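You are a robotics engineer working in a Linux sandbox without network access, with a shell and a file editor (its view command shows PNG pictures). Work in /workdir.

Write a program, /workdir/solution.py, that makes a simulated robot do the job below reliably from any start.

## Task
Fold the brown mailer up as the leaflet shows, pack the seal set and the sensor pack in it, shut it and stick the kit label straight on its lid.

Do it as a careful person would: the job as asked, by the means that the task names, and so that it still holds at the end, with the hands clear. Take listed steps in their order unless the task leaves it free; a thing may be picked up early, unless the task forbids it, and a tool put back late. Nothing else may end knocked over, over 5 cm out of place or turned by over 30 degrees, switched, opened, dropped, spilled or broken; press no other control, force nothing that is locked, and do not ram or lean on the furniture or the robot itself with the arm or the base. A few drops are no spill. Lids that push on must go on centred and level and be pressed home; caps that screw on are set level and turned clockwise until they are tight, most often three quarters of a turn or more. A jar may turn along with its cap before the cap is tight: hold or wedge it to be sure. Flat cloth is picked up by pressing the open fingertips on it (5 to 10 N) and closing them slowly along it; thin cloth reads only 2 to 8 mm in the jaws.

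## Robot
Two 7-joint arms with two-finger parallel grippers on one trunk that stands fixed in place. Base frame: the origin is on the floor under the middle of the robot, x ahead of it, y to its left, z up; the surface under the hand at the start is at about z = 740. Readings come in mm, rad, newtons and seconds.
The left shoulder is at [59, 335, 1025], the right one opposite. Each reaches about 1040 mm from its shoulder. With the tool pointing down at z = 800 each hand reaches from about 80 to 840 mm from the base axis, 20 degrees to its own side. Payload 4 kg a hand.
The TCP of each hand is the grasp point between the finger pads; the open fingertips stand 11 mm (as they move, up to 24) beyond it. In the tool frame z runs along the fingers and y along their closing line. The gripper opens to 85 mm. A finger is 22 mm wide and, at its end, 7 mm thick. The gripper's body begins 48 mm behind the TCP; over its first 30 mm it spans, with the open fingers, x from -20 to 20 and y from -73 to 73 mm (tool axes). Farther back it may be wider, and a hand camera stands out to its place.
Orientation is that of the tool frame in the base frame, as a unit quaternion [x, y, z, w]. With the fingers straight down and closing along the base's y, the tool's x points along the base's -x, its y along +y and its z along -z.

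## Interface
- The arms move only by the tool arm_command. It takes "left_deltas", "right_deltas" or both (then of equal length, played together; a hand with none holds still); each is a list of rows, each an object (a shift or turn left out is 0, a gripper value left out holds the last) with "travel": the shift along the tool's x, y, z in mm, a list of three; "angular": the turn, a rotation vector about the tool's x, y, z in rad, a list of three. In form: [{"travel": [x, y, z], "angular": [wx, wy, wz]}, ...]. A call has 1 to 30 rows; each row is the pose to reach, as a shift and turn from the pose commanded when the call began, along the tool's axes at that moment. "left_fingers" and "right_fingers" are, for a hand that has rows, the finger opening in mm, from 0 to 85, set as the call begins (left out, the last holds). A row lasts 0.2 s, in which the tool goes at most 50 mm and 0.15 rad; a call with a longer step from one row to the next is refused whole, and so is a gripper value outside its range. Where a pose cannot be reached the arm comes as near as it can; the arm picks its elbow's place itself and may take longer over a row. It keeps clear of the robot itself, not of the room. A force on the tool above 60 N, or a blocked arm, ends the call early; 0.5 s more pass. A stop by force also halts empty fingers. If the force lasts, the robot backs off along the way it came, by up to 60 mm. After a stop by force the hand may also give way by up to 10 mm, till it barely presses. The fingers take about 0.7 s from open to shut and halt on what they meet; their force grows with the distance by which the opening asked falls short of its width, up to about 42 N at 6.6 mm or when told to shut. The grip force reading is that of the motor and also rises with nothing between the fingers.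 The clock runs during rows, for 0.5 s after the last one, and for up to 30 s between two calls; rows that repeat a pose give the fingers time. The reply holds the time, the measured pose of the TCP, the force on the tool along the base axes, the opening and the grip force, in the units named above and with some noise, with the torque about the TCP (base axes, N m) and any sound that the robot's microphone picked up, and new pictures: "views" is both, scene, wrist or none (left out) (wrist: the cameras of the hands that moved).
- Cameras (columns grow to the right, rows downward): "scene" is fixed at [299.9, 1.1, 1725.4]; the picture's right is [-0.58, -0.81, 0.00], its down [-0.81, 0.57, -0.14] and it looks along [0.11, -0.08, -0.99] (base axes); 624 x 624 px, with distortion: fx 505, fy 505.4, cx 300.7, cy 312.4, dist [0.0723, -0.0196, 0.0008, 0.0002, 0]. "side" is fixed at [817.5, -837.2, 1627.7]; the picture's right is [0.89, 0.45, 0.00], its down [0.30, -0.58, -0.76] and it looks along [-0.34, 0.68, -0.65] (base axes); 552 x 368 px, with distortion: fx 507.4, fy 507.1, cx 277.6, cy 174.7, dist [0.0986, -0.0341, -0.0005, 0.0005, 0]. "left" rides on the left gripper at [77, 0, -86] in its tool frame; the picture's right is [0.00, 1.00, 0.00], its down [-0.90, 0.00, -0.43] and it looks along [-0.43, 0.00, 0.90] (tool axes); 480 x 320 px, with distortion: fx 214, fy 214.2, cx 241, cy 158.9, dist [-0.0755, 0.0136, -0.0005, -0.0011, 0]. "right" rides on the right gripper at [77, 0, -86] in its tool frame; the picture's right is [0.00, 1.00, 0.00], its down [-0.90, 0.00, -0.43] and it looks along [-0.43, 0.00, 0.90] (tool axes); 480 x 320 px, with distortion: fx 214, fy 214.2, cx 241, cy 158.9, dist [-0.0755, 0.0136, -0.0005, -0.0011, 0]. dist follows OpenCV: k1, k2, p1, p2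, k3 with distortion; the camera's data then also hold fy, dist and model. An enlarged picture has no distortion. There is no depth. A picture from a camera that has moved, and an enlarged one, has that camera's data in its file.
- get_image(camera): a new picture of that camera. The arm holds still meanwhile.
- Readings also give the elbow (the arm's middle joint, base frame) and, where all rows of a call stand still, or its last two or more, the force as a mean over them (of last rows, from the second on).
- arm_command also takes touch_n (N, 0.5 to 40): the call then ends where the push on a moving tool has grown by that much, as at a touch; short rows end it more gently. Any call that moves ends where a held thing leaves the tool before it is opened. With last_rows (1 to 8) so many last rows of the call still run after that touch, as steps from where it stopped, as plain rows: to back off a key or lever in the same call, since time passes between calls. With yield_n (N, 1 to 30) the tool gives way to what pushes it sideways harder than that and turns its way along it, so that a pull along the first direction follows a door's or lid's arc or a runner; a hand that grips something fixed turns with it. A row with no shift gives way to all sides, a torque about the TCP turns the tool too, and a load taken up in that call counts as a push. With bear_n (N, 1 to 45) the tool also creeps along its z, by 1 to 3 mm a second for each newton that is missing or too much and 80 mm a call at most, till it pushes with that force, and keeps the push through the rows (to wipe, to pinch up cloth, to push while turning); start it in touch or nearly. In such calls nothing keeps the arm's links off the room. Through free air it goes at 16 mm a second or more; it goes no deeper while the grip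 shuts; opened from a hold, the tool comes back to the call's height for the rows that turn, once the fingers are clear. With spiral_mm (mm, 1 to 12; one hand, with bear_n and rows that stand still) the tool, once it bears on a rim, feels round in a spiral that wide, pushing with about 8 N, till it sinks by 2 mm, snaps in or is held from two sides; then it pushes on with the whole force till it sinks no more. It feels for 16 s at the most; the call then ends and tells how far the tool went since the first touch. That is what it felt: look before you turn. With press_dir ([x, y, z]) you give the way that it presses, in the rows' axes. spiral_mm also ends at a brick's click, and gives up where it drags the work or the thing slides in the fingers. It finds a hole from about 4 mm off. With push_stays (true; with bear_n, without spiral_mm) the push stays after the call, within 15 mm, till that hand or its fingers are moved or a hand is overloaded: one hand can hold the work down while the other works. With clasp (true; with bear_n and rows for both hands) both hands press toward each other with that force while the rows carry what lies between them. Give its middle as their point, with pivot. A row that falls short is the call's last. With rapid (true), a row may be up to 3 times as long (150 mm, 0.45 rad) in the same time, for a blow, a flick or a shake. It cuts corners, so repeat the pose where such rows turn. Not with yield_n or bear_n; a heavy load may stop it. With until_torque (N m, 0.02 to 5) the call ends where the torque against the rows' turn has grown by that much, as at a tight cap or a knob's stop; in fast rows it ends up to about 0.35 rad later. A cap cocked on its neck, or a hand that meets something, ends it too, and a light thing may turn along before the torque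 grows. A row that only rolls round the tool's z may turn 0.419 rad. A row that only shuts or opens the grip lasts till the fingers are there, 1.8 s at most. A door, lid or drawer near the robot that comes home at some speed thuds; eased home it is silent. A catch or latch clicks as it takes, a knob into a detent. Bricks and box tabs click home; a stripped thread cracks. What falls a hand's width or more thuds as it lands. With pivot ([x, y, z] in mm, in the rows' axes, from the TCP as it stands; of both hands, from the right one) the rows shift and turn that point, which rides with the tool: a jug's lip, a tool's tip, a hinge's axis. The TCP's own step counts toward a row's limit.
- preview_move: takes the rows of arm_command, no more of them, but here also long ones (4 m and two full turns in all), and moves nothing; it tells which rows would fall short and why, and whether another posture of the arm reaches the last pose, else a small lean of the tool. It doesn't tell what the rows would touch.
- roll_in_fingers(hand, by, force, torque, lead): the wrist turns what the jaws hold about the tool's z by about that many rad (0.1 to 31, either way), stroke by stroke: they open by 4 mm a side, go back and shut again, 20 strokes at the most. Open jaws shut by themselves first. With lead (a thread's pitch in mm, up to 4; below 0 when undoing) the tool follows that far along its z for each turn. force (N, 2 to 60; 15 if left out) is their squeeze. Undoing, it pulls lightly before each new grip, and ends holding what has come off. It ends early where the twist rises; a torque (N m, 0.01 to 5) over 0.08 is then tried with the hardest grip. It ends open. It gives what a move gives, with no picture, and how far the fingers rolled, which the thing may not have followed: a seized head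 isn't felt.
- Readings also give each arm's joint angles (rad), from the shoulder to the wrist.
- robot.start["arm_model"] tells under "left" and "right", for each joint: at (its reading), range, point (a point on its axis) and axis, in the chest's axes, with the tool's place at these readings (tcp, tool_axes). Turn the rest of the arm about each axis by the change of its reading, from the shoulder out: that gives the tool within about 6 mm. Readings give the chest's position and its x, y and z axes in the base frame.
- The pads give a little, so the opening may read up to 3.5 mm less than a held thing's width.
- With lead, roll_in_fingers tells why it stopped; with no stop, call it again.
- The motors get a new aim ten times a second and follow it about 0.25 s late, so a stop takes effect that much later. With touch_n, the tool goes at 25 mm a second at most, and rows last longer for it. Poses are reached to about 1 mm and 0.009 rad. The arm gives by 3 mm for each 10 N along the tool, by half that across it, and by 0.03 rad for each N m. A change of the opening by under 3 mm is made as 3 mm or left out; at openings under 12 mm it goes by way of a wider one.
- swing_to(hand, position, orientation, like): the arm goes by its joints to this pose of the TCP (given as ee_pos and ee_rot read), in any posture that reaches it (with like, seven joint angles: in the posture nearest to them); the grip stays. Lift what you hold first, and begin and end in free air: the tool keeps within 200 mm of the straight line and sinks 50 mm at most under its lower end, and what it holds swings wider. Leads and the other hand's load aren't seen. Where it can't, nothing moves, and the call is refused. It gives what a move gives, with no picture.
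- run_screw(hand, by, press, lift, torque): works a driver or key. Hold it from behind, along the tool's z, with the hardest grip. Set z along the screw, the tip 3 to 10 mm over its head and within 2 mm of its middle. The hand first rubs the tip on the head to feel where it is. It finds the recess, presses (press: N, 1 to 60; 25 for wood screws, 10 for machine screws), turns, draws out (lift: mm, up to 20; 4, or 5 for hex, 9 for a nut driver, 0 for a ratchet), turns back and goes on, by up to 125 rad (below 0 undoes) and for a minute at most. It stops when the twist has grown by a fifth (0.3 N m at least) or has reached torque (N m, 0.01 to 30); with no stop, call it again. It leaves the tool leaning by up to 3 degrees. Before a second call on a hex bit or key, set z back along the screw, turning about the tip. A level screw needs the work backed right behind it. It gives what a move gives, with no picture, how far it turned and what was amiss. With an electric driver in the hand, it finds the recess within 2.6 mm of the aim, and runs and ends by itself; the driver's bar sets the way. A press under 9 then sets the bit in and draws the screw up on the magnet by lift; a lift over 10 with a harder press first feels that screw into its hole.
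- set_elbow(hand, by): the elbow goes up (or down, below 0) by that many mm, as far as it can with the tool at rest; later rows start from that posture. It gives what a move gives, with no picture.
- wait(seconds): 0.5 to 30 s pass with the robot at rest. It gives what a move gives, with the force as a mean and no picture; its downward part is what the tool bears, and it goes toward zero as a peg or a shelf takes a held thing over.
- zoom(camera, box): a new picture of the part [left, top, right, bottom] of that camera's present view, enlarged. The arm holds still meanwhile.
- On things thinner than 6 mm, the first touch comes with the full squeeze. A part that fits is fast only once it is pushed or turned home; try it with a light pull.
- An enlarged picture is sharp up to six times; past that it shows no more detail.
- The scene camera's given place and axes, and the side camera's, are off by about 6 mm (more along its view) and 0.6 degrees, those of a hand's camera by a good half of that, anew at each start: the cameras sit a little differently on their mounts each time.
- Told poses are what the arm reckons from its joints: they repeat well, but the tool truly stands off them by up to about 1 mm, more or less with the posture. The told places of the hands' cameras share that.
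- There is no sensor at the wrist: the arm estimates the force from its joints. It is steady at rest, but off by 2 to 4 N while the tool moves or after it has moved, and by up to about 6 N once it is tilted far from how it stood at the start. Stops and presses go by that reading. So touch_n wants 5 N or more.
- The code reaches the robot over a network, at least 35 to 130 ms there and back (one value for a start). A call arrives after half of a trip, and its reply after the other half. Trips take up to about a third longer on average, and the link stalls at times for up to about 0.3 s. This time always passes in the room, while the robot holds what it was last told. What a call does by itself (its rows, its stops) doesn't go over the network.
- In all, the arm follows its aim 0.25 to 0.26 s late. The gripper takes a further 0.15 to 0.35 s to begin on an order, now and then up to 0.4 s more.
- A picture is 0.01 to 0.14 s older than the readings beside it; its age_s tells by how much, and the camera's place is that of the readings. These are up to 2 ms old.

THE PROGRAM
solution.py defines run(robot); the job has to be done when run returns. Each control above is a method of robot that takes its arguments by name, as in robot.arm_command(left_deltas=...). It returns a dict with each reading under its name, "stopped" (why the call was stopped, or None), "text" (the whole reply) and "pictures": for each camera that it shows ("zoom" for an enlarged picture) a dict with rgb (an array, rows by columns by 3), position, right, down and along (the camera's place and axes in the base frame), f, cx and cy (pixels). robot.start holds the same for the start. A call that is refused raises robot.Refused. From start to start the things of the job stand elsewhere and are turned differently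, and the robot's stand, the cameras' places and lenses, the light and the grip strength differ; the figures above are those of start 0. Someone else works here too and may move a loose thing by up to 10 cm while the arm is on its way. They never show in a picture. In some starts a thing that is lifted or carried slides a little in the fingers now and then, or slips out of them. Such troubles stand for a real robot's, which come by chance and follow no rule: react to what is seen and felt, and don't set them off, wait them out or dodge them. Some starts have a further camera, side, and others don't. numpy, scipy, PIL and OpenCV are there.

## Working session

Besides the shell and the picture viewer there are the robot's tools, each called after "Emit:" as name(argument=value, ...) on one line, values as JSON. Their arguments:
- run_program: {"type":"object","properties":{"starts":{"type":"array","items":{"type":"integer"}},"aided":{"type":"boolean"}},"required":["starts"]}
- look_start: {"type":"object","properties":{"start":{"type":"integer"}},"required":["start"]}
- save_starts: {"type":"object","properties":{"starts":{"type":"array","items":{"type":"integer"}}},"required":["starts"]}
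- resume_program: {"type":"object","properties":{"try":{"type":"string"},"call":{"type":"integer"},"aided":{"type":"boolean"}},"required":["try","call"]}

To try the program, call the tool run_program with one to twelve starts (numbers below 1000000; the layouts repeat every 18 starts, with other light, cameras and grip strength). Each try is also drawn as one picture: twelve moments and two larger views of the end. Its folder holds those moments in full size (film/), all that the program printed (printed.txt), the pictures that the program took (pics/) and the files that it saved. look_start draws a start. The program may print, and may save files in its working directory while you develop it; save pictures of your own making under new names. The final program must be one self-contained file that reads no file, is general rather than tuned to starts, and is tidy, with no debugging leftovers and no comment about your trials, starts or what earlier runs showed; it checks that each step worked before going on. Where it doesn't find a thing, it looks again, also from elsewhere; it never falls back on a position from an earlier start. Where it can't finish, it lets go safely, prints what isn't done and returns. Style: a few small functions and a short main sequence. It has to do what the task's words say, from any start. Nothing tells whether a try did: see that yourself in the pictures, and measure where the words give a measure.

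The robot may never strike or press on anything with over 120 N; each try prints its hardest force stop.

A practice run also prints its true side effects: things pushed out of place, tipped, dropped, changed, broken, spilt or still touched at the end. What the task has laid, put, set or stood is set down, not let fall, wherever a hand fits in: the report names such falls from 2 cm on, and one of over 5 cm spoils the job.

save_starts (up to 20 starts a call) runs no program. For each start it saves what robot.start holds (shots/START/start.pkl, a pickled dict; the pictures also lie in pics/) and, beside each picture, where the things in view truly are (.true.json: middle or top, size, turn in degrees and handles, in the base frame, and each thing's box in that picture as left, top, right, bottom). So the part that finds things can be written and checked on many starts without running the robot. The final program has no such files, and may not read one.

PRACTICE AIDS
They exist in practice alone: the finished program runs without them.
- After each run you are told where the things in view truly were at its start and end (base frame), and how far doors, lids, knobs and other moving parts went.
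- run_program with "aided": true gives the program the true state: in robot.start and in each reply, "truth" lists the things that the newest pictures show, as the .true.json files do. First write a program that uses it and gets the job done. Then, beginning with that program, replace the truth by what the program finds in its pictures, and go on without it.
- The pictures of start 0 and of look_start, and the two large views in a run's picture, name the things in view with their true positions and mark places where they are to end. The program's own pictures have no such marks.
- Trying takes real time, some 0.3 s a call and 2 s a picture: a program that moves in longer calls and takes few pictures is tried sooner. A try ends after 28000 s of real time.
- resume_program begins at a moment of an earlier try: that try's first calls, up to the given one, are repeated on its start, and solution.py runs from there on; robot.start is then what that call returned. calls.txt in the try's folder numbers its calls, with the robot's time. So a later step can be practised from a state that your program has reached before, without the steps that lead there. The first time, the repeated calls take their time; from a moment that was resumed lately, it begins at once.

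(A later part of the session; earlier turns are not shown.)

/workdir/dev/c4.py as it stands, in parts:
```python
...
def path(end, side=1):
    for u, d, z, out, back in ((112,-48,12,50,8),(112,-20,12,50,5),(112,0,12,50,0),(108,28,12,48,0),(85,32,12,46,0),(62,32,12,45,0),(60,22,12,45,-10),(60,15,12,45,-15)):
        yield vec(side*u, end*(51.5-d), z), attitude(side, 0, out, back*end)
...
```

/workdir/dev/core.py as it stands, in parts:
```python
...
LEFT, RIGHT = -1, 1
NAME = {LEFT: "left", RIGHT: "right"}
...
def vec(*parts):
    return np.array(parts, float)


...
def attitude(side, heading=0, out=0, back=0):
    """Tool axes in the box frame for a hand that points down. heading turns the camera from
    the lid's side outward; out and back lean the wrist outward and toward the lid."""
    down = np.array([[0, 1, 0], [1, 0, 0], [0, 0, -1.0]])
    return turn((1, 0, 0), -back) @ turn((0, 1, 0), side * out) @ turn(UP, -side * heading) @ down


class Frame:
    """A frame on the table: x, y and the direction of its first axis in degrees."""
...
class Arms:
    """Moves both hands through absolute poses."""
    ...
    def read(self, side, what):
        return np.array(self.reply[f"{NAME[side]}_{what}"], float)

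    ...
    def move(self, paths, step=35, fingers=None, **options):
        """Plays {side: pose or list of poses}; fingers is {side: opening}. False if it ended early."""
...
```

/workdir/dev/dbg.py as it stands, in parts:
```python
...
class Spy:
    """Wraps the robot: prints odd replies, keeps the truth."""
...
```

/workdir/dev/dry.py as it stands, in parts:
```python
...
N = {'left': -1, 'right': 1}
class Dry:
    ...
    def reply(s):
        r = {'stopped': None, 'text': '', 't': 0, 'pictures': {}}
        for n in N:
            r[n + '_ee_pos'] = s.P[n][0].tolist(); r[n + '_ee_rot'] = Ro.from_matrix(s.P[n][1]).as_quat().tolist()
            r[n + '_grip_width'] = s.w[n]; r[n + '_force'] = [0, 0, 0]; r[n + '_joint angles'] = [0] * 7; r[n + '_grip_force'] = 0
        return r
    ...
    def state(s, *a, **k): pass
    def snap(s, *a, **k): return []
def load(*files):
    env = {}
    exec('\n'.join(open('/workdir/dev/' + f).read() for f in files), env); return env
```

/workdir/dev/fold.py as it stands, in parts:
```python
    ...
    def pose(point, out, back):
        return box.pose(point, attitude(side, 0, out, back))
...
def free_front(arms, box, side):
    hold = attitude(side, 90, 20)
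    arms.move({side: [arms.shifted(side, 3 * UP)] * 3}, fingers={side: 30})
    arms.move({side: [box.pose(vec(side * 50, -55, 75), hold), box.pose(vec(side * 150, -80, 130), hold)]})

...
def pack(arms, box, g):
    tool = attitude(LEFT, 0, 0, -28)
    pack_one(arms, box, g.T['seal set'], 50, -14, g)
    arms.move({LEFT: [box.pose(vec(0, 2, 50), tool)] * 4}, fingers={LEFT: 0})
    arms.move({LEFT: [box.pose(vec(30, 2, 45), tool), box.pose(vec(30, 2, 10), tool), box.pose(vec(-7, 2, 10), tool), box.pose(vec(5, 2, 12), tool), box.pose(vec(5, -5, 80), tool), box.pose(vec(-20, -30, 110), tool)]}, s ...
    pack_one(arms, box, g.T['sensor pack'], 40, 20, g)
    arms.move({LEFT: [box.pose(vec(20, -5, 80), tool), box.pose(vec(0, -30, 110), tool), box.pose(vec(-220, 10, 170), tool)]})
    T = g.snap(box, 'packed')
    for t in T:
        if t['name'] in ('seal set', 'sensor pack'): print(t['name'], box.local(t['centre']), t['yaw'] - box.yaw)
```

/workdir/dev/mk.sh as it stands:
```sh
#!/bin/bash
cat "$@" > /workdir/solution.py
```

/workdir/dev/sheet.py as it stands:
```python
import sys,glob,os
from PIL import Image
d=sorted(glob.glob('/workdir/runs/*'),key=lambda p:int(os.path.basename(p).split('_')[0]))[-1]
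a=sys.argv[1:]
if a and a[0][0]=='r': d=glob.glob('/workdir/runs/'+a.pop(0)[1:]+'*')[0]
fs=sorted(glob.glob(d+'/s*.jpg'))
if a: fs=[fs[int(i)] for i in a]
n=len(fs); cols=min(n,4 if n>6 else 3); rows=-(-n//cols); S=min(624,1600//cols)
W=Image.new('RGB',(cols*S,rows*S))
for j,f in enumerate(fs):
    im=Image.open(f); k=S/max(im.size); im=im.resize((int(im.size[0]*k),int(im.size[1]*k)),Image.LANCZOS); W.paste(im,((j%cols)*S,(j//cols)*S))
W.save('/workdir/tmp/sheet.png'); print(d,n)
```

Emit:
resume_program(try="023_start15", call=173, aided=true)

```text
start 15: the program ran to its end; ended at 363 s after 72 calls; force stops 0; side effects: none; picture: runs/025_start15/film.png
truly, at the start (base frame, mm): brown mailer middle [472.0, -23.0, 741.0], turned -107.0 degrees; seal set middle [433.0, 320.0, 748.0], turned -65.0 degrees; brown mailer inside top [476.0, -24.0, 743.0], turned -107.0 degrees; sensor pack middle [667.0, 178.0, 748.0], turned 58.0 degrees; kit label middle [580.0, -322.0, 815.0], turned -102.0 degrees; brown mailer right back ear middle [517.0, -148.0, 741.0], turned to 0.0 degrees (shut 90.0, open 0.0); brown mailer right lid wing middle [597.0, -161.0, 741.0], turned to 0.0 degrees (shut 90.0, open 0.0); brown mailer right outer wall middle [439.0, -135.0, 741.0], turned to -0.0 degrees (shut 90.0, open 0.0); brown mailer right wall top middle [430.0, -165.0, 741.0], turned to -0.0 degrees (shut 90.0, open 0.0); brown mailer right inner wall middle [421.0, -195.0, 741.0], turned to -0.0 degrees (shut 90.0, open 0.0); brown mailer back wall middle [549.0, -45.0, 741.0], turned to -0.0 degrees (shut 90.0, open 0.0); brown mailer lid middle [624.0, -68.0, 741.0], turned to -0.0 degrees (shut 90.0, open 0.0); brown mailer right front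 ear middle [367.0, -103.0, 741.0], turned to -0.0 degrees (shut 90.0, open 0.0); label dispenser middle [663.0, -340.0, 797.0], turned -102.0 degrees; brown mailer tuck flap middle [696.0, -89.0, 741.0], turned to -0.0 degrees (shut 90.0, open 0.0); brown mailer front wall middle [396.0, 0.0, 741.0], turned to 0.0 degrees (shut 90.0, open 0.0)
truly, at the end (base frame, mm): brown mailer middle [412.0, 12.0, 741.0], turned -95.0 degrees; seal set middle [421.0, 54.0, 751.0], turned -16.0 degrees; brown mailer inside top [416.0, 12.0, 743.0], turned -95.0 degrees; sensor pack middle [412.0, -6.0, 751.0], turned -5.0 degrees; kit label middle [580.0, -322.0, 815.0], turned -102.0 degrees; brown mailer left lid wing middle [464.0, 106.0, 848.0], turned to 0.9 degrees (shut 90.0, open 0.0); brown mailer left wall top middle [419.0, 97.0, 799.0], turned to 81.0 degrees (shut 90.0, open 0.0); brown mailer left outer wall middle [419.0, 101.0, 770.0], turned to 89.6 degrees (shut 90.0, open 0.0); brown mailer left inner wall middle [419.0, 94.0, 772.0], turned to 98.2 degrees (shut 90.0, open 0.0); brown mailer left front ear middle [390.0, 100.0, 769.0], turned to 89.4 degrees (shut 90.0, open 0.0); brown mailer left back ear middle [448.0, 95.0, 769.0], turned to 89.4 degrees (shut 90.0, open 0.0); brown mailer right lid wing middle [448.0, -89.0, 848.0], turned to -0.1 degrees (shut 90.0, open 0.0); brown mailer right inner wall middle [403.0, -100.0, 802.0], turned to 75.5 degrees (shut 90.0, open 0.0); brown mailer tuck flap middle [445.0, 10.0, 922.0], turned to -0.5 degrees (shut 90.0, open 0.0); brown mailer right wall top middle [401.0, -120.0, 782.0], turned to 25.8 degrees (shut 90.0, open 0.0); brown mailer lid middle [457.0, 9.0, 848.0], turned to 9.6 degrees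 (shut 90.0, open 0.0)
truly, parts that move: brown mailer right back ear turns from 90 (shut) to 0 (open) degrees: 0 at the start, 0 to 97.1 on the way, 85.2 at the end; brown mailer right lid wing turns from 90 (shut) to 0 (open) degrees: 0 at the start, -0.1 to 0.1 on the way, -0.1 at the end; brown mailer right outer wall turns from 90 (shut) to 0 (open) degrees: -0 at the start, -0.1 to 90.6 on the way, 40.5 at the end; brown mailer right wall top turns from 90 (shut) to 0 (open) degrees: -0 at the start, -0.6 to 53.9 on the way, 25.8 at the end; brown mailer right inner wall turns from 90 (shut) to 0 (open) degrees: -0 at the start, -0 to 138.3 on the way, 75.5 at the end; brown mailer back wall turns from 90 (shut) to 0 (open) degrees: -0 at the start, -0 to 89.2 on the way, 89.2 at the end; brown mailer lid turns from 90 (shut) to 0 (open) degrees: -0 at the start, -0 to 9.7 on the way, 9.6 at the end; brown mailer right front ear turns from 90 (shut) to 0 (open) degrees: -0 at the start, -0 to 97.3 on the way, 88 at the end
own #30 t=294 L[-37.1 -49.1  28.9] F[-6.6 -2.   7.4] w3 j7=-0.9 R[ 70.3 -16.4  42.3] F[9.  0.2 5.7] w55 j7=-0.3
  [0 down] base[-4.2  3.9  2. ] dyaw2 tilt1 F=90 lfe=89 rfe=89 rbe=89 lO=90 lT=81 lI=98 rO=83 rT=15 rI=110
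w8 #35 t=300 L[-33.1 -50.   28.2] F[ 2.1 -0.6  6.6] w3 j7=-1.0 R[ 84.3 -18.3  32. ] F[-1.5 -1.3  3.5] w12 j7=-0.3
  [0 w8] base[-0.   2.2  1. ] dyaw1 tilt0 F=90 lfe=89 rfe=90 rbe=90 lO=90 lT=81 lI=98 rO=90 rT=44 rI=128
drag #37 t=301 L[-33.  -50.   28.2] F[ 1.9 -0.3  5.5] w3 j7=-1.0 R[ 85.  -17.7  28.2] F[ 2.4 -2.2 15.7] w10 j7=-0.3
  [0 drag] base[-0.   2.2  1. ] dyaw1 tilt0 F=90 lfe=89 rfe=90 rbe=90 lO=90 lT=81 lI=98 rO=90 rT=54 rI=123
  [0 free] base[1.1 0.3 2. ] dyaw-0 tilt1 F=91 lfe=90 rfe=88 rbe=86 lO=90 lT=81 lI=98 rO=51 rT=26 rI=76
press57 #43 t=308 L[-33.4 -50.6  28.3] F[-0.5  0.2  6.7] w3 j7=-1.0 R[ 79.8 -13.8  63.2] F[ 1.  -2.1 19. ] w0 j7=-0.2
  [0 ] base[1.1 1.3 1. ] dyaw-0 tilt0 F=90 lfe=89 rfe=88 rbe=87 lO=90 lT=81 lI=98 rO=43 rT=29 rI=94
press50 #45 t=309 L[-33.3 -50.6  28.3] F[-0.2  0.6  5.7] w3 j7=-1.0 R[ 79.4 -13.7  62.9] F[ 4.2 -4.8 35.8] w0 j7=-0.2
  [0 ] base[1.1 1.3 1. ] dyaw-0 tilt0 F=90 lfe=89 rfe=91 rbe=91 lO=90 lT=81 lI=98 rO=44 rT=28 rI=95
press44 #47 t=310 L[-33.4 -50.6  28.2] F[-1.   1.1  6.5] w3 j7=-0.9 R[ 78.5 -13.4  62.4] F[ 5.5 -6.5 46.7] w0 j7=-0.2
  [0 ] base[1.1 1.3 1. ] dyaw-0 tilt0 F=90 lfe=89 rfe=97 rbe=97 lO=90 lT=81 lI=98 rO=44 rT=26 rI=97
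  [0 free] base[1.1 1.3 2. ] dyaw-0 tilt0 F=90 B=89 lfe=89 rfe=88 lbe=89 lO=90 lT=81 lI=98 rT=26 rI=76
# 53
  [1 rolled] base[0.1 0.2 1. ] dyaw-0 tilt0 F=90 lid=10 lfe=89 lbe=89 lO=90 lT=81 lI=98 rI=76
grip #57 t=327 L[ 0.3 -0.3  7.1] F[ 0.8 -0.6 -0.9] w49 j7=2.1 R[295.6 483.7 198.7] F[-0.8  1.5 -0.6] w0 j7=0.5
14.0
over #58 t=333 L[-14.1   1.6  59. ] F[-0.2 -0.6 -0.3] w49 j7=-1.1 R[259.1 -20.5 198.7] F[ 1.   1.  -0.4] w0 j7=0.5
down #59 t=335 L[-14.2   2.    9.8] F[-1.  -1.7  3.7] w49 j7=-1.2 R[259.1 -20.7 198.7] F[ 0.9  1.2 -0.4] w0 j7=0.5
grip #66 t=351 L[-0.4  0.3  6.4] F[-0.3 -0.1  3.3] w39 j7=-1.4 R[ -29.1 -515.   198.7] F[ 1.6  0.1 -0.6] w0 j7=0.5
14.8
over #67 t=357 L[20.2  1.9 58.8] F[-0.3 -0.4 -0.1] w39 j7=-1.1 R[259.2 -20.5 198.7] F[ 0.5  1.5 -0.4] w0 j7=0.5
down #68 t=358 L[19.7  1.7  9.6] F[-0.2 -0.1  0.9] w39 j7=-1.2 R[259.1 -20.6 198.7] F[ 0.6  1.6 -0.5] w0 j7=0.5
  [2 packed] base[1.1 0.3 1. ] dyaw-0 tilt0 lid=10 lfe=89 lbe=89 lO=90 lT=81 lI=98 rT=26 rI=76
seal set [-41.5   5.7  11. ] 78.82239334221816
sensor pack [19.1  1.8 11. ] 89.82239334221816
```

```bash
cd /workdir; head -24 runs/025_start15/printed.txt; python dev/sheet.py
```

```text
grip #6 t=262 L[-34.4 -51.4  29.3] F[-1.6  0.4 -0.5] w3 j7=-1.0 R[200.1 -19.3 160.6] F[0.  0.9 0.2] w0 j7=-0.7
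34.1
grip #7 t=263 L[-34.  -50.7  29. ] F[-1.8 -1.6  8.3] w3 j7=-1.0 R[200.1 -19.4 160.6] F[-0.3  1.   0.2] w0 j7=-0.7
  [-1 grip] base[0.1 0.2 2. ] dyaw-0 tilt0 F=90 B=88 lid=10 lfe=89 rfe=88 lbe=89 lO=90 lT=81 lI=98
edge #11 t=268 L[-36.1 -50.6  29.2] F[-4.5 -0.6  8.6] w3 j7=-1.0 R[188.8 -24.3   4.9] F[10.4  1.6  1.6] w31 j7=-0.0
felt -2.532977654023142
lift #12 t=271 L[-36.9 -50.9  28.8] F[-6.1 -1.1 10.5] w3 j7=-1.0 R[174.9 -24.1  41.2] F[ 9.3 -0.   4. ] w31 j7=-0.1
  [-1 lift] base[-2.9  1.   2. ] dyaw-0 tilt0 F=90 B=88 lfe=89 rfe=88 lbe=89 lO=90 lT=81 lI=98 rT=14 rI=25
  [-1 free] base[0.1 0.2 2. ] dyaw-0 tilt0 F=90 B=88 lid=10 lfe=89 lbe=89 lO=90 lT=81 lI=98 rI=7
  [-1 top75] base[-1.9  1.   1. ] dyaw1 tilt0 F=90 lfe=89 rfe=88 rbe=85 lO=90 lT=81 lI=98 rO=10 rT=18 rI=47
  [-1 top105] base[-1.9  1.   1. ] dyaw1 tilt0 F=90 lfe=89 rfe=88 rbe=85 lO=90 lT=81 lI=98 rO=15 rT=19 rI=81
L #21 t=284 L[-34.6 -50.3  28.8] F[-2.2 -0.5  6.6] w3 j7=-0.9 R[ 42.  -19.1  63.7] F[1.3 0.6 2.1] w24 j7=-0.5
  [0 L] base[-0.9  1.1  1. ] dyaw-0 tilt0 F=90 lid=9 lfe=89 rfe=89 rbe=89 lO=90 lT=81 lI=98 rO=88 rT=16 rI=95
  [0 free] base[0.1 1.2 2. ] dyaw-0 tilt0 F=90 B=88 lid=9 lfe=89 lbe=89 lO=90 lT=81 lI=98 rT=7 rI=49
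  [0 up] base[1.1 1.3 2. ] dyaw-0 tilt0 F=90 lfe=89 rfe=89 rbe=88 lO=90 lT=81 lI=98 rO=79 rT=11 rI=71
  [0 over] base[0.1 1.2 2. ] dyaw-0 tilt0 F=90 lfe=89 rfe=90 rbe=90 lO=90 lT=81 lI=98 rO=90 rT=13 rI=81
down #30 t=294 L[-37.1 -49.1  28.9] F[-6.6 -2.   7.4] w3 j7=-0.9 R[ 70.3 -16.4  42.3] F[9.  0.2 5.7] w55 j7=-0.3
  [0 down] base[-4.2  3.9  2. ] dyaw2 tilt1 F=90 lfe=89 rfe=89 rbe=89 lO=90 lT=81 lI=98 rO=83 rT=15 rI=110
w8 #35 t=300 L[-33.1 -50.   28.2] F[ 2.1 -0.6  6.6] w3 j7=-1.0 R[ 84.3 -18.3  32. ] F[-1.5 -1.3  3.5] w12 j7=-0.3
  [0 w8] base[-0.   2.2  1. ] dyaw1 tilt0 F=90 lfe=89 rfe=90 rbe=90 lO=90 lT=81 lI=98 rO=90 rT=44 rI=128
drag #37 t=301 L[-33.  -50.   28.2] F[ 1.9 -0.3  5.5] w3 j7=-1.0 R[ 85.  -17.7  28.2] F[ 2.4 -2.2 15.7] w10 j7=-0.3
  [0 drag] base[-0.   2.2  1. ] dyaw1 tilt0 F=90 lfe=89 rfe=90 rbe=90 lO=90 lT=81 lI=98 rO=90 rT=54 rI=123
  [0 free] base[1.1 0.3 2. ] dyaw-0 tilt1 F=91 lfe=90 rfe=88 rbe=86 lO=90 lT=81 lI=98 rO=51 rT=26 rI=76
press57 #43 t=308 L[-33.4 -50.6  28.3] F[-0.5  0.2  6.7] w3 j7=-1.0 R[ 79.8 -13.8  63.2] F[ 1.  -2.1 19. ] w0 j7=-0.2
/workdir/runs/025_start15 3
```

View /workdir/tmp/sheet.png

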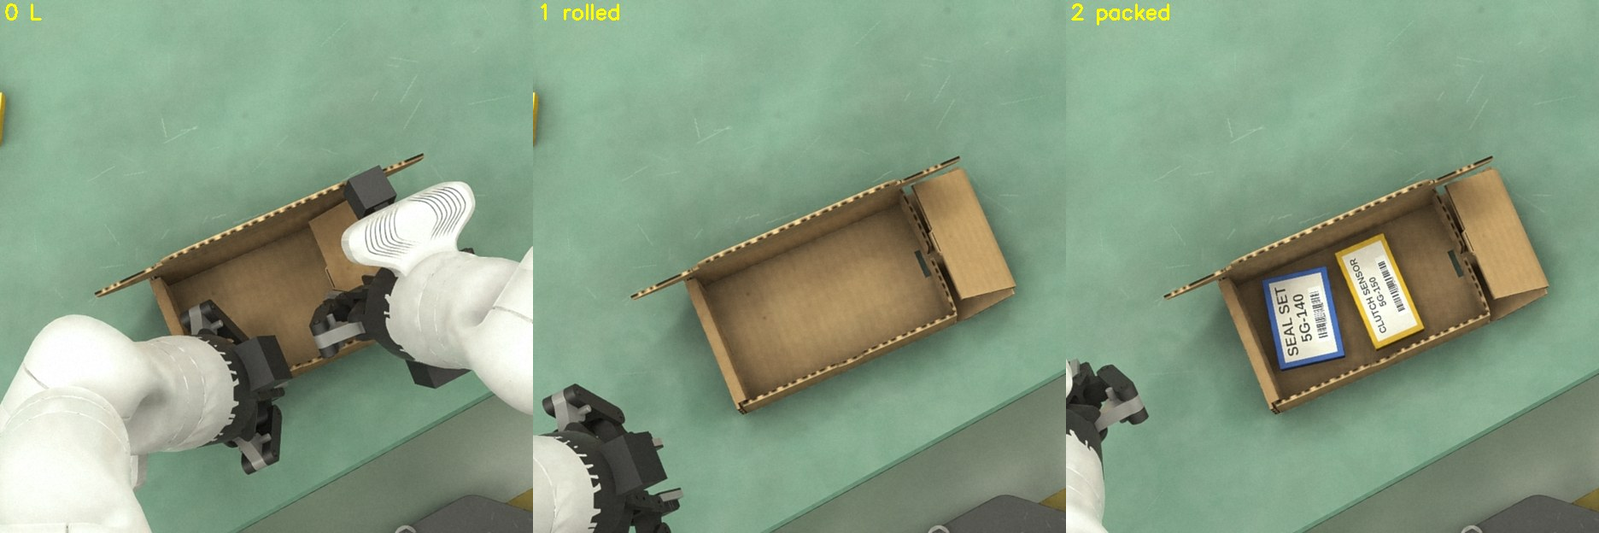

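```bash
cd /workdir/dev
cat > m7.py <<'EOF'

def main(arms, box, g):
    side = RIGHT
    at = lambda v, z, back, w: box.pose(vec(side * min(84.6, 89.5 - w / 2 + 3.5), v, z), attitude(side, 0, 0, back), w)
    arms.move({side: [at(-5, 32, -25, 20), at(22, 30, -38, 20)]}, step=10); g.state(arms, box, 'lean'); g.snap(box, save=False)
    arms.move({side: [at(22, 30, -38, 9)] * 5}, fingers={side: 8.5}); g.state(arms, box, 'w9'); g.snap(box, save=False)
    for z in (22, 18, 14, 10, 6, 2, -2):
        arms.move({side: [at(22, z, -38, 9)] * 2}); g.state(arms, box, f'z{z}'); g.snap(box, save=False)
        if 'click' in arms.reply['text'] or arms.read(side, 'force')[2] > 46: break
    g.snap(box, 'pressed', cam='side', at=(80, 0, 40), size=110)
    arms.move({side: [at(22, 22, -38, 9)] * 4}, fingers={side: 26})
    arms.move({side: [at(10, 75, -30, 9), box.pose(vec(150, -20, 130), attitude(side, 0, 6, -15))]}); g.snap(box, 'free')

def run(robot):
    g = Spy(robot); arms = Arms(g); box = Frame(411, 13, -94.7); g.snap(box, save=False); main(arms, box, g)
EOF
cat > /tmp/t.py <<'EOF'
import sys; sys.path.insert(0,'/workdir/dev')
from dry import *
E=load('core.py','fold.py','m7.py'); globals().update({k:v for k,v in E.items() if not k.startswith('__')})
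box=Frame(410,14,-94)
ang=dict(F=90,B=88,lid=10,lO=90,lT=81,lI=98,lfe=90,rfe=90,lbe=90,rbe=90,rO=90,rT=60,rI=120)
d=Dry(box,{LEFT:box.pose(vec(-34,-51.5,28),attitude(LEFT,90,20)),RIGHT:box.pose(vec(78,-18,31),attitude(RIGHT,0,0,-17),22)},ang,skip=('rfe','rbe'))
d.w['right']=22
main(Arms(d),box,d)
EOF
python /tmp/t.py; ./mk.sh core.py dbg.py fold.py m7.py; sed -n 201,210p ../runs/025_start15/calls.txt; grep -n "true_frame\|^[0-9]" ../runs/025_start15/printed.txt | head -3
```

```text
#1 R[83, 22, 30]w22 (5): r.F=7(inner@0) r.tuck=3(camera@0) r.rO=2(pad@0) r.rT=2(pad@0) 
#2 R[85, 22, 30]w8 (5): r.rO=-1(pad@0) r.rT=-1(pad@0) r.rI=0(pad@0) 
#3 R[85, 22, 22]w8 (2): r.rO=-1(pad@0) r.rT=-0(pad@0) r.rI=0(pad@0) 
#4 R[85, 22, 18]w8 (2): r.rO=-1(pad@0) r.rT=1(inner@0) r.rI=0(pad@0) 
#5 R[85, 22, 14]w8 (2): r.base=5(pad@0) r.rO=-1(pad@0) r.rT=-2(palm@0) r.rI=-2(palm@0) 
#6 R[85, 22, 10]w8 (2): r.base=1(pad@0) r.F=8(inner@0) r.rO=-2(palm@0) r.rT=-5(palm@0) r.rI=-5(palm@0) 
#7 R[85, 22, 6]w8 (2): r.base=-2(pad@0) r.F=5(inner@0) r.rO=-5(palm@0) r.rT=-8(palm@0) r.rI=-8(palm@0) 
#8 R[85, 22, 2]w8 (2): r.base=-4(pad@0) r.F=3(inner@0) r.rO=-8(palm@0) r.rT=-10(palm@0) r.rI=-10(palm@0) 
#9 R[85, 22, -2]w8 (2): r.base=-4(pad@0) r.F=0(inner@0) r.rO=-10(palm@0) r.rT=-13(palm@0) r.rI=-13(palm@0) 
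#10 R[85, 22, 22]w26 (4): r.base=1(pad@0) r.F=8(inner@0) r.rO=-2(palm@0) r.rT=-5(palm@0) r.rI=-5(palm@0) 
#11 R[150, -20, 130]w26 (5): r.tuck=4(camera@1) 
201 292.2 s arm_command
202 292.3 s zoom
203 294.1 s arm_command
204 294.2 s zoom
205 295.5 s arm_command
206 296.9 s arm_command
207 298.2 s arm_command
208 300.1 s arm_command
209 300.2 s zoom
210 301.4 s arm_command
2:34.1
34:14.0
38:14.8
```

Emit:
resume_program(try="025_start15", call=206, aided=true)

```text
start 15: the program ran to its end; ended at 312 s after 24 calls; force stops 0; side effects: sk box front is still touched; picture: runs/026_start15/film.png
truly, at the start (base frame, mm): brown mailer middle [472.0, -23.0, 741.0], turned -107.0 degrees; seal set middle [433.0, 320.0, 748.0], turned -65.0 degrees; brown mailer inside top [476.0, -24.0, 743.0], turned -107.0 degrees; sensor pack middle [667.0, 178.0, 748.0], turned 58.0 degrees; kit label middle [580.0, -322.0, 815.0], turned -102.0 degrees; brown mailer right back ear middle [517.0, -148.0, 741.0], turned to 0.0 degrees (shut 90.0, open 0.0); brown mailer right lid wing middle [597.0, -161.0, 741.0], turned to 0.0 degrees (shut 90.0, open 0.0); brown mailer right outer wall middle [439.0, -135.0, 741.0], turned to -0.0 degrees (shut 90.0, open 0.0); brown mailer right wall top middle [430.0, -165.0, 741.0], turned to -0.0 degrees (shut 90.0, open 0.0); brown mailer right inner wall middle [421.0, -195.0, 741.0], turned to -0.0 degrees (shut 90.0, open 0.0); brown mailer back wall middle [549.0, -45.0, 741.0], turned to -0.0 degrees (shut 90.0, open 0.0); brown mailer lid middle [624.0, -68.0, 741.0], turned to -0.0 degrees (shut 90.0, open 0.0); brown mailer right front ear middle [367.0, -103.0, 741.0], turned to -0.0 degrees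 (shut 90.0, open 0.0); label dispenser middle [663.0, -340.0, 797.0], turned -102.0 degrees; brown mailer tuck flap middle [696.0, -89.0, 741.0], turned to -0.0 degrees (shut 90.0, open 0.0); brown mailer front wall middle [396.0, 0.0, 741.0], turned to 0.0 degrees (shut 90.0, open 0.0)
truly, at the end (base frame, mm): brown mailer middle [413.0, 11.0, 742.0], turned -95.0 degrees; seal set middle [433.0, 320.0, 748.0], turned -65.0 degrees; brown mailer inside top [417.0, 11.0, 743.0], turned -95.0 degrees; sensor pack middle [667.0, 178.0, 748.0], turned 58.0 degrees; kit label middle [580.0, -322.0, 815.0], turned -102.0 degrees; brown mailer front wall middle [361.0, 16.0, 770.0], turned to 89.9 degrees (shut 90.0, open 0.0); brown mailer left wall top middle [420.0, 96.0, 799.0], turned to 81.1 degrees (shut 90.0, open 0.0); brown mailer left inner wall middle [420.0, 92.0, 772.0], turned to 98.1 degrees (shut 90.0, open 0.0); brown mailer left outer wall middle [421.0, 99.0, 770.0], turned to 89.6 degrees (shut 90.0, open 0.0); brown mailer left back ear middle [450.0, 94.0, 769.0], turned to 89.4 degrees (shut 90.0, open 0.0); brown mailer right lid wing middle [447.0, -90.0, 848.0], turned to -0.1 degrees (shut 90.0, open 0.0); brown mailer back wall middle [464.0, 7.0, 770.0], turned to 89.3 degrees (shut 90.0, open 0.0); brown mailer lid middle [455.0, 8.0, 848.0], turned to 11.4 degrees (shut 90.0, open 0.0); brown mailer right wall top middle [405.0, -74.0, 799.0], turned to 78.9 degrees (shut 90.0, open 0.0); brown mailer left lid wing middle [464.0, 105.0, 848.0], turned to 0.9 degrees (shut 90.0, open 0.0); brown mailer right front ear middle [376.0, -71.0, 769.0], turned to 89.5 degrees (shut 90.0, open 0.0)
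truly, parts that move: brown mailer right back ear turns from 90 (shut) to 0 (open) degrees: 0 at the start, 0 to 90.2 on the way, 89.4 at the end; brown mailer right lid wing turns from 90 (shut) to 0 (open) degrees: 0 at the start, -0.1 to 0.1 on the way, -0.1 at the end; brown mailer right outer wall turns from 90 (shut) to 0 (open) degrees: -0 at the start, -0.1 to 90.5 on the way, 89.6 at the end; brown mailer right wall top turns from 90 (shut) to 0 (open) degrees: -0 at the start, -0.6 to 80.3 on the way, 78.9 at the end; brown mailer right inner wall turns from 90 (shut) to 0 (open) degrees: -0 at the start, -0 to 138.3 on the way, 100.3 at the end; brown mailer back wall turns from 90 (shut) to 0 (open) degrees: -0 at the start, -0 to 89.3 on the way, 89.3 at the end; brown mailer lid turns from 90 (shut) to 0 (open) degrees: -0 at the start, -0 to 11.4 on the way, 11.4 at the end; brown mailer right front ear turns from 90 (shut) to 0 (open) degrees: -0 at the start, -0 to 90.2 on the way, 89.5 at the end
  [-1 ] base[-3.3  3.7  1. ] dyaw2 tilt0 F=90 lfe=89 rfe=90 rbe=90 lO=90 lT=81 lI=98 rO=90 rT=16 rI=138
lean #3 t=299 L[-32.9 -47.9  28.4] F[2.7 2.2 6.3] w3 j7=-1.0 R[81.  20.2 29.6] F[-2.3 -2.7  0.4] w22 j7=-0.4
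  [-1 ] base[1.7 3.2 2. ] dyaw-0 tilt0 F=90 lfe=89 rfe=90 rbe=90 lO=90 lT=81 lI=98 rO=90 rT=25 rI=135
w9 #5 t=301 L[-32.7 -48.   28.4] F[2.7 2.5 6.2] w3 j7=-1.0 R[84.9 21.4 28.5] F[-0.6 -2.5  0.5] w12 j7=-0.4
  [-1 ] base[1.7 3.2 1. ] dyaw1 tilt0 F=90 lfe=89 rfe=90 rbe=90 lO=90 lT=81 lI=98 rO=90 rT=49 rI=126
   !#7 stopped in row 2 (right hand): the held thing left the tool; the commanded pose is now the measured one
z22 #8 t=304 L[-33.4 -48.9  29. ] F[-1.7 -0.5  1.3] w3 j7=-0.9 R[85.2 22.2 21.4] F[ 2.3 -0.2 -2.2] w10 j7=-0.5
  [-1 ] base[0.8 2.1 2. ] dyaw-0 tilt0 F=90 lfe=89 rfe=90 rbe=90 lO=90 lT=81 lI=98 rO=90 rT=56 rI=122
z18 #10 t=305 L[-34.  -49.3  28.5] F[-2.1  0.1  0.6] w3 j7=-1.0 R[84.8 22.1 20.2] F[ 2.6 -1.5  3.5] w10 j7=-0.5
  [-1 ] base[-0.2  2.   2. ] dyaw-0 tilt0 F=90 lfe=89 rfe=90 rbe=90 lO=90 lT=81 lI=98 rO=90 rT=58 rI=121
z14 #12 t=306 L[-33.9 -49.3  28.5] F[-2.2  0.2  0.6] w3 j7=-1.0 R[84.9 22.5 16.7] F[ 3.3 -0.7  5.6] w9 j7=-0.5
  [-1 ] base[-0.2  2.   2. ] dyaw-0 tilt0 F=90 lfe=89 rfe=90 rbe=90 lO=90 lT=81 lI=98 rO=90 rT=60 rI=120
z10 #14 t=307 L[-33.8 -49.3  28.5] F[-2.3  0.   0.5] w3 j7=-1.0 R[85.  22.5 13.2] F[ 3.2 -0.1  7.3] w9 j7=-0.5
  [-1 ] base[0.8 2.1 2. ] dyaw-0 tilt0 F=90 lfe=89 rfe=90 rbe=90 lO=90 lT=81 lI=98 rO=90 rT=60 rI=120
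z6 #16 t=308 L[-33.7 -49.4  28.6] F[-2.3  0.2  0.7] w3 j7=-1.0 R[85.2 22.4 12. ] F[ 4.2 -0.9 15. ] w9 j7=-0.5
  [-1 ] base[0.8 2.1 2. ] dyaw-0 tilt0 F=90 lfe=89 rfe=90 rbe=90 lO=90 lT=81 lI=98 rO=90 rT=64 rI=116
   !#18 heard: click
z2 #18 t=309 L[-33.7 -49.4  28.8] F[-2.  -0.1  0.9] w3 j7=-1.0 R[84.9 22.3 10. ] F[ 4.3 -1.4 21.5] w9 j7=-0.5
  [-1 ] base[0.8 2.1 2. ] dyaw-0 tilt0 F=90 lfe=89 rfe=90 rbe=90 lO=90 lT=81 lI=98 rO=90 rT=80 rI=100
  [0 pressed] base[0.8 2.1 2. ] dyaw-0 tilt0 F=90 lfe=89 rfe=90 rbe=90 lO=90 lT=81 lI=98 rO=90 rT=80 rI=100
  [1 free] base[1.8 2.2 2. ] dyaw-0 tilt0 F=90 B=89 lid=11 lfe=89 lbe=89 lO=90 lT=81 lI=98 rT=79
```

```bash
cd /workdir/dev
cat > m8.py <<'EOF'

def fold_wings(arms, box, g):
    def both(u, v, z, out=55):
        return {s: box.pose(vec(s * u, v, z), attitude(s, 0, out, 0)) for s in NAME}
    def go(*points, step=35, **k):
        arms.move({s: [both(*p)[s] for p in points] for s in NAME}, step=step, **k)
    go((190, 20, 150), (165, 95, 115), (117, 95, 106), fingers={LEFT: 0, RIGHT: 0})
    for p in ((117, 45, 106), (116, 28, 103), (108, 12, 99), (96, 0, 96), (82, -10, 95), (66, -16, 94)):
        go(p, step=8); g.state(arms, box, str(p)); g.snap(box, str(p), save=p[0] in (108, 66), size=150)

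def main(arms, box, g):
    arms.move({RIGHT: box.pose(vec(260, -20, 200), attitude(RIGHT, 0, 20))})
    free_front(arms, box, LEFT); print('#', g.calls)
    g.T['seal set'] = dict(centre=[433, 320, 748], yaw=-65); g.T['sensor pack'] = dict(centre=[667, 178, 748], yaw=58)
    pack(arms, box, g); print('#', g.calls)
    fold_wings(arms, box, g)

def run(robot):
    g = Spy(robot); arms = Arms(g); box = Frame(412.5, 11.5, -94.7); main(arms, box, g)
EOF
sed -i "s/g.snap(box, 'packed')/g.snap(box, 'packed', save=False)/; s/box.pose(vec(30, 2, 45), tool), box.pose(vec(30, 2, 10), tool), box.pose(vec(-7, 2, 10), tool), box.pose(vec(5, 2, 12), tool)/box.pose(vec(30, 6, 45), tool), box.pose(vec(30, 6, 10), tool), box.pose(vec(-9, 6, 10), tool), box.pose(vec(5, 6, 12), tool)/" fold.py
cat > /tmp/t.py <<'EOF'
import sys; sys.path.insert(0,'/workdir/dev')
from dry import *
E=load('core.py','fold.py','m8.py'); globals().update({k:v for k,v in E.items() if not k.startswith('__')})
box=Frame(410,14,-94)
ang=dict(F=90,B=89,lid=11,lO=90,lT=81,lI=98,lfe=90,rfe=90,lbe=90,rbe=90,rO=90,rT=80,rI=100)
d=Dry(box,{LEFT:box.pose(vec(-34,-51.5,28),attitude(LEFT,90,20)),RIGHT:box.pose(vec(150,-20,130),attitude(RIGHT,0,6,-15),22)},ang,skip=('rfe','rbe','base'))
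main(Arms(d),box,d)
EOF
python /tmp/t.py; ./mk.sh core.py dbg.py fold.py m8.py; tail -2 ../runs/026_start15/calls.txt
```

```text
# 0
0.0
#7 L[-14, 2, 59]w45 (23): l.tuck=-2(camera@22) 
#8 L[-14, 2, 10]w45 (5): l.tuck=-2(camera@0) l.lid=6(camera@3) l.F=4(inner@4) l.lT=7(coupler@4) l.lI=7(coupler@4) 
#9 L[-14, 1, 12]w57 (3): l.F=4(inner@0) l.lid=6(camera@0) l.tuck=5(camera@0) l.lT=4(coupler@0) l.lI=4(coupler@0) 
#10 L[-14, 1, 46]w57 (1): l.lid=7(camera@0) l.tuck=-1(camera@0) l.lT=7(follower@0) l.lI=7(follower@0) 
#11 L[0, 2, 50]w0 (4): l.tuck=-1(camera@0) 
#12 L[-20, -30, 110]w0 (22): l.tuck=-4(camera@2) l.lid=3(camera@4) l.F=8(inner@8) l.rT=4(coupler@5) l.rI=4(coupler@5) 
0.0
#16 L[20, 2, 59]w35 (24): l.tuck=-2(camera@23) 
#17 L[20, 2, 10]w35 (5): l.tuck=-1(camera@0) l.lid=7(camera@3) l.F=4(inner@4) l.rT=5(coupler@4) l.rI=5(coupler@4) 
#18 L[20, 2, 11]w47 (3): l.F=4(inner@0) l.lid=7(camera@0) l.tuck=5(camera@0) l.rT=1(coupler@0) l.rI=1(coupler@0) 
#19 L[20, 2, 46]w47 (1): l.lid=8(camera@0) l.tuck=-1(camera@0) l.rT=6(follower@0) l.rI=6(follower@0) 
#20 L[-220, 9, 172]w47 (11): l.tuck=1(camera@0) 
# 0
#22 L[-117, 45, 106]w0 R[117, 45, 106]w0 (7): l.lW=-5(pad@6) r.rW=-5(pad@6) 
#23 L[-116, 28, 103]w0 R[116, 28, 103]w0 (3): l.lW=-5(pad@0) r.rW=-5(pad@0) 
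#24 L[-108, 12, 99]w0 R[108, 12, 99]w0 (3): l.lW=7(pad@0) r.rW=7(pad@0) 
229 312.3 s arm_command
230 312.4 s zoom
```

Emit:
resume_program(try="026_start15", call=229, aided=true)

```text
start 15: the program ran to its end; ended at 377 s after 35 calls; force stops 0; side effects: none; picture: runs/027_start15/film.png
truly, at the start (base frame, mm): brown mailer middle [472.0, -23.0, 741.0], turned -107.0 degrees; seal set middle [433.0, 320.0, 748.0], turned -65.0 degrees; brown mailer inside top [476.0, -24.0, 743.0], turned -107.0 degrees; sensor pack middle [667.0, 178.0, 748.0], turned 58.0 degrees; kit label middle [580.0, -322.0, 815.0], turned -102.0 degrees; brown mailer right back ear middle [517.0, -148.0, 741.0], turned to 0.0 degrees (shut 90.0, open 0.0); brown mailer right lid wing middle [597.0, -161.0, 741.0], turned to 0.0 degrees (shut 90.0, open 0.0); brown mailer right outer wall middle [439.0, -135.0, 741.0], turned to -0.0 degrees (shut 90.0, open 0.0); brown mailer right wall top middle [430.0, -165.0, 741.0], turned to -0.0 degrees (shut 90.0, open 0.0); brown mailer right inner wall middle [421.0, -195.0, 741.0], turned to -0.0 degrees (shut 90.0, open 0.0); brown mailer back wall middle [549.0, -45.0, 741.0], turned to -0.0 degrees (shut 90.0, open 0.0); brown mailer lid middle [624.0, -68.0, 741.0], turned to -0.0 degrees (shut 90.0, open 0.0); brown mailer right front ear middle [367.0, -103.0, 741.0], turned to -0.0 degrees (shut 90.0, open 0.0); label dispenser middle [663.0, -340.0, 797.0], turned -102.0 degrees; brown mailer tuck flap middle [696.0, -89.0, 741.0], turned to -0.0 degrees (shut 90.0, open 0.0); brown mailer front wall middle [396.0, 0.0, 741.0], turned to 0.0 degrees (shut 90.0, open 0.0)
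truly, at the end (base frame, mm): brown mailer middle [340.0, 13.0, 741.0], turned -95.0 degrees; seal set middle [347.0, 59.0, 751.0], turned -14.0 degrees; brown mailer inside top [344.0, 13.0, 743.0], turned -95.0 degrees; sensor pack middle [336.0, -4.0, 751.0], turned -7.0 degrees; kit label middle [580.0, -322.0, 815.0], turned -102.0 degrees; brown mailer left lid wing middle [386.0, 107.0, 847.0], turned to 1.5 degrees (shut 90.0, open 0.0); brown mailer right lid wing middle [370.0, -87.0, 847.0], turned to 1.5 degrees (shut 90.0, open 0.0); brown mailer right wall top middle [333.0, -72.0, 799.0], turned to 78.6 degrees (shut 90.0, open 0.0); brown mailer left wall top middle [348.0, 98.0, 799.0], turned to 80.9 degrees (shut 90.0, open 0.0); brown mailer right back ear middle [362.0, -74.0, 768.0], turned to 89.5 degrees (shut 90.0, open 0.0); brown mailer lid middle [379.0, 10.0, 847.0], turned to 14.3 degrees (shut 90.0, open 0.0); brown mailer right inner wall middle [334.0, -68.0, 772.0], turned to 100.5 degrees (shut 90.0, open 0.0); brown mailer left inner wall middle [347.0, 94.0, 772.0], turned to 98.2 degrees (shut 90.0, open 0.0); brown mailer right outer wall middle [333.0, -75.0, 770.0], turned to 89.6 degrees (shut 90.0, open 0.0); brown mailer left outer wall middle [348.0, 101.0, 770.0], turned to 89.6 degrees (shut 90.0, open 0.0); brown mailer back wall middle [392.0, 9.0, 770.0], turned to 90.6 degrees (shut 90.0, open 0.0)
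truly, parts that move: brown mailer right back ear turns from 90 (shut) to 0 (open) degrees: 0 at the start, 0 to 90.2 on the way, 89.5 at the end; brown mailer right lid wing turns from 90 (shut) to 0 (open) degrees: 0 at the start, -0.9 to 2 on the way, 1.5 at the end; brown mailer right outer wall turns from 90 (shut) to 0 (open) degrees: -0 at the start, -0 to 90.5 on the way, 89.6 at the end; brown mailer right wall top turns from 90 (shut) to 0 (open) degrees: -0 at the start, -0 to 80.3 on the way, 78.6 at the end; brown mailer right inner wall turns from 90 (shut) to 0 (open) degrees: -0 at the start, -0 to 138.3 on the way, 100.5 at the end; brown mailer back wall turns from 90 (shut) to 0 (open) degrees: -0 at the start, -0 to 90.6 on the way, 90.6 at the end; brown mailer lid turns from 90 (shut) to 0 (open) degrees: -0 at the start, -0 to 36.2 on the way, 14.3 at the end; brown mailer right front ear turns from 90 (shut) to 0 (open) degrees: -0 at the start, -0 to 90.2 on the way, 89.5 at the end
# 3
grip #6 t=327 L[ 0.7 -0.4  7.5] F[ 0.5 -1.3 -0.9] w49 j7=2.1 R[294.4 486.2 201. ] F[-0.3  0.7 -0.3] w26 j7=0.5
14.4
over #7 t=334 L[-12.6   3.8  63.7] F[ 0.8 -2.   8. ] w49 j7=-1.2 R[259.2 -19.6 201.1] F[ 0.4  0.7 -0.3] w26 j7=0.5
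down #8 t=335 L[-14.6   2.1  10.3] F[-2.1 -0.4  0.7] w49 j7=-1.2 R[259.1 -19.4 201. ] F[-0.2  1.3 -0.6] w26 j7=0.5
grip #15 t=352 L[-0.7  0.3  7.8] F[ 1.1 -1.1  0.8] w39 j7=-1.4 R[ -26.  -515.3  201. ] F[ 0.7  0.3 -1.4] w26 j7=0.5
15.1
over #16 t=357 L[19.9  2.5 60.1] F[-0.6 -0.5 -1.1] w39 j7=-1.2 R[259.2 -19.4 201.1] F[ 1.   0.6 -1. ] w26 j7=0.5
down #17 t=359 L[20.   2.2 10.6] F[1.  0.2 1.2] w39 j7=-1.2 R[259.1 -19.4 201. ] F[ 0.9  0.6 -0.9] w26 j7=0.5
  [-1 packed] base[2.  5.7 1. ] dyaw3 tilt0 lid=11 lfe=90 lbe=89 lO=90 lT=81 lI=98 rO=90 rT=79
seal set [-45.    4.8  11. ] 83.7
sensor pack [19.4  2.1 11. ] 90.7
# 22
(117, 45, 106) #24 t=370 L[-117.5   44.2  106.1] F[-0.5 -1.2 -1.1] w0 j7=1.0 R[116.6  45.6 106.1] F[-1.6  1.3  0.1] w0 j7=1.3
  [-1 (117, 45, 106)] base[ 2.2 -8.3  1. ] dyaw1 tilt0 rfe=90 lbe=89 rbe=90 lO=90 lT=81 lI=98 rO=90 rT=79 rI=100 lW=2 rW=2
(116, 28, 103) #26 t=372 L[-116.3   27.5  103. ] F[ 0.2 -1.2 -1.3] w0 j7=1.1 R[115.6  27.7 102.5] F[-2.   0.9 -0.4] w0 j7=1.4
  [-1 (116, 28, 103)] base[  1.6 -25.5   1. ] dyaw-0 tilt0 rfe=90 lbe=90 rbe=90 lO=90 lT=81 lI=98 rO=90 rT=79 rI=100 lW=2 rW=2
(108, 12, 99) #28 t=373 L[-108.1   12.    98.8] F[-0.8 -1.6 -1. ] w0 j7=1.1 R[107.5  11.7  98.5] F[-0.6  3.1  0.6] w0 j7=1.4
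  [0 (108, 12, 99)] base[  1.9 -41.5   1. ] dyaw-0 tilt0 rfe=90 lbe=90 rbe=90 lO=90 lT=81 lI=98 rO=90 rT=79 rI=100 lW=2 rW=2
(96, 0, 96) #30 t=374 L[-96.6  -0.2  95.7] F[-1.8 -1.5 -0.9] w0 j7=1.2 R[95.4 -0.  95.6] F[-0.9  2.1  0.9] w0 j7=1.4
  [0 (96, 0, 96)] base[  2.  -54.5   1. ] dyaw-0 tilt0 lid=15 lbe=90 rbe=90 lO=90 lT=81 lI=98 rO=90 rT=79 rI=100 lW=2
(82, -10, 95) #32 t=375 L[-82.5 -10.3  95.1] F[ 0.1 -2.1 -2.2] w0 j7=1.2 R[81.9 -9.9 94.4] F[-0.7  2.2  0.9] w0 j7=1.4
  [0 (82, -10, 95)] base[  1.9 -65.6   1. ] dyaw-0 tilt0 lid=14 lbe=90 rbe=90 lO=90 lT=81 lI=98 rO=90 rT=79 rI=100
(66, -16, 94) #34 t=377 L[-66.4 -16.6  93.6] F[-1.3 -2.1 -0.8] w0 j7=1.2 R[ 66.1 -16.7  93. ] F[-0.5  2.1  1.1] w0 j7=1.4
  [1 (66, -16, 94)] base[  4.4 -72.4   1. ] dyaw-0 tilt0 lid=14 lbe=90 rbe=90 lO=90 lT=81 lI=98 rO=90 rT=79 rI=100
```

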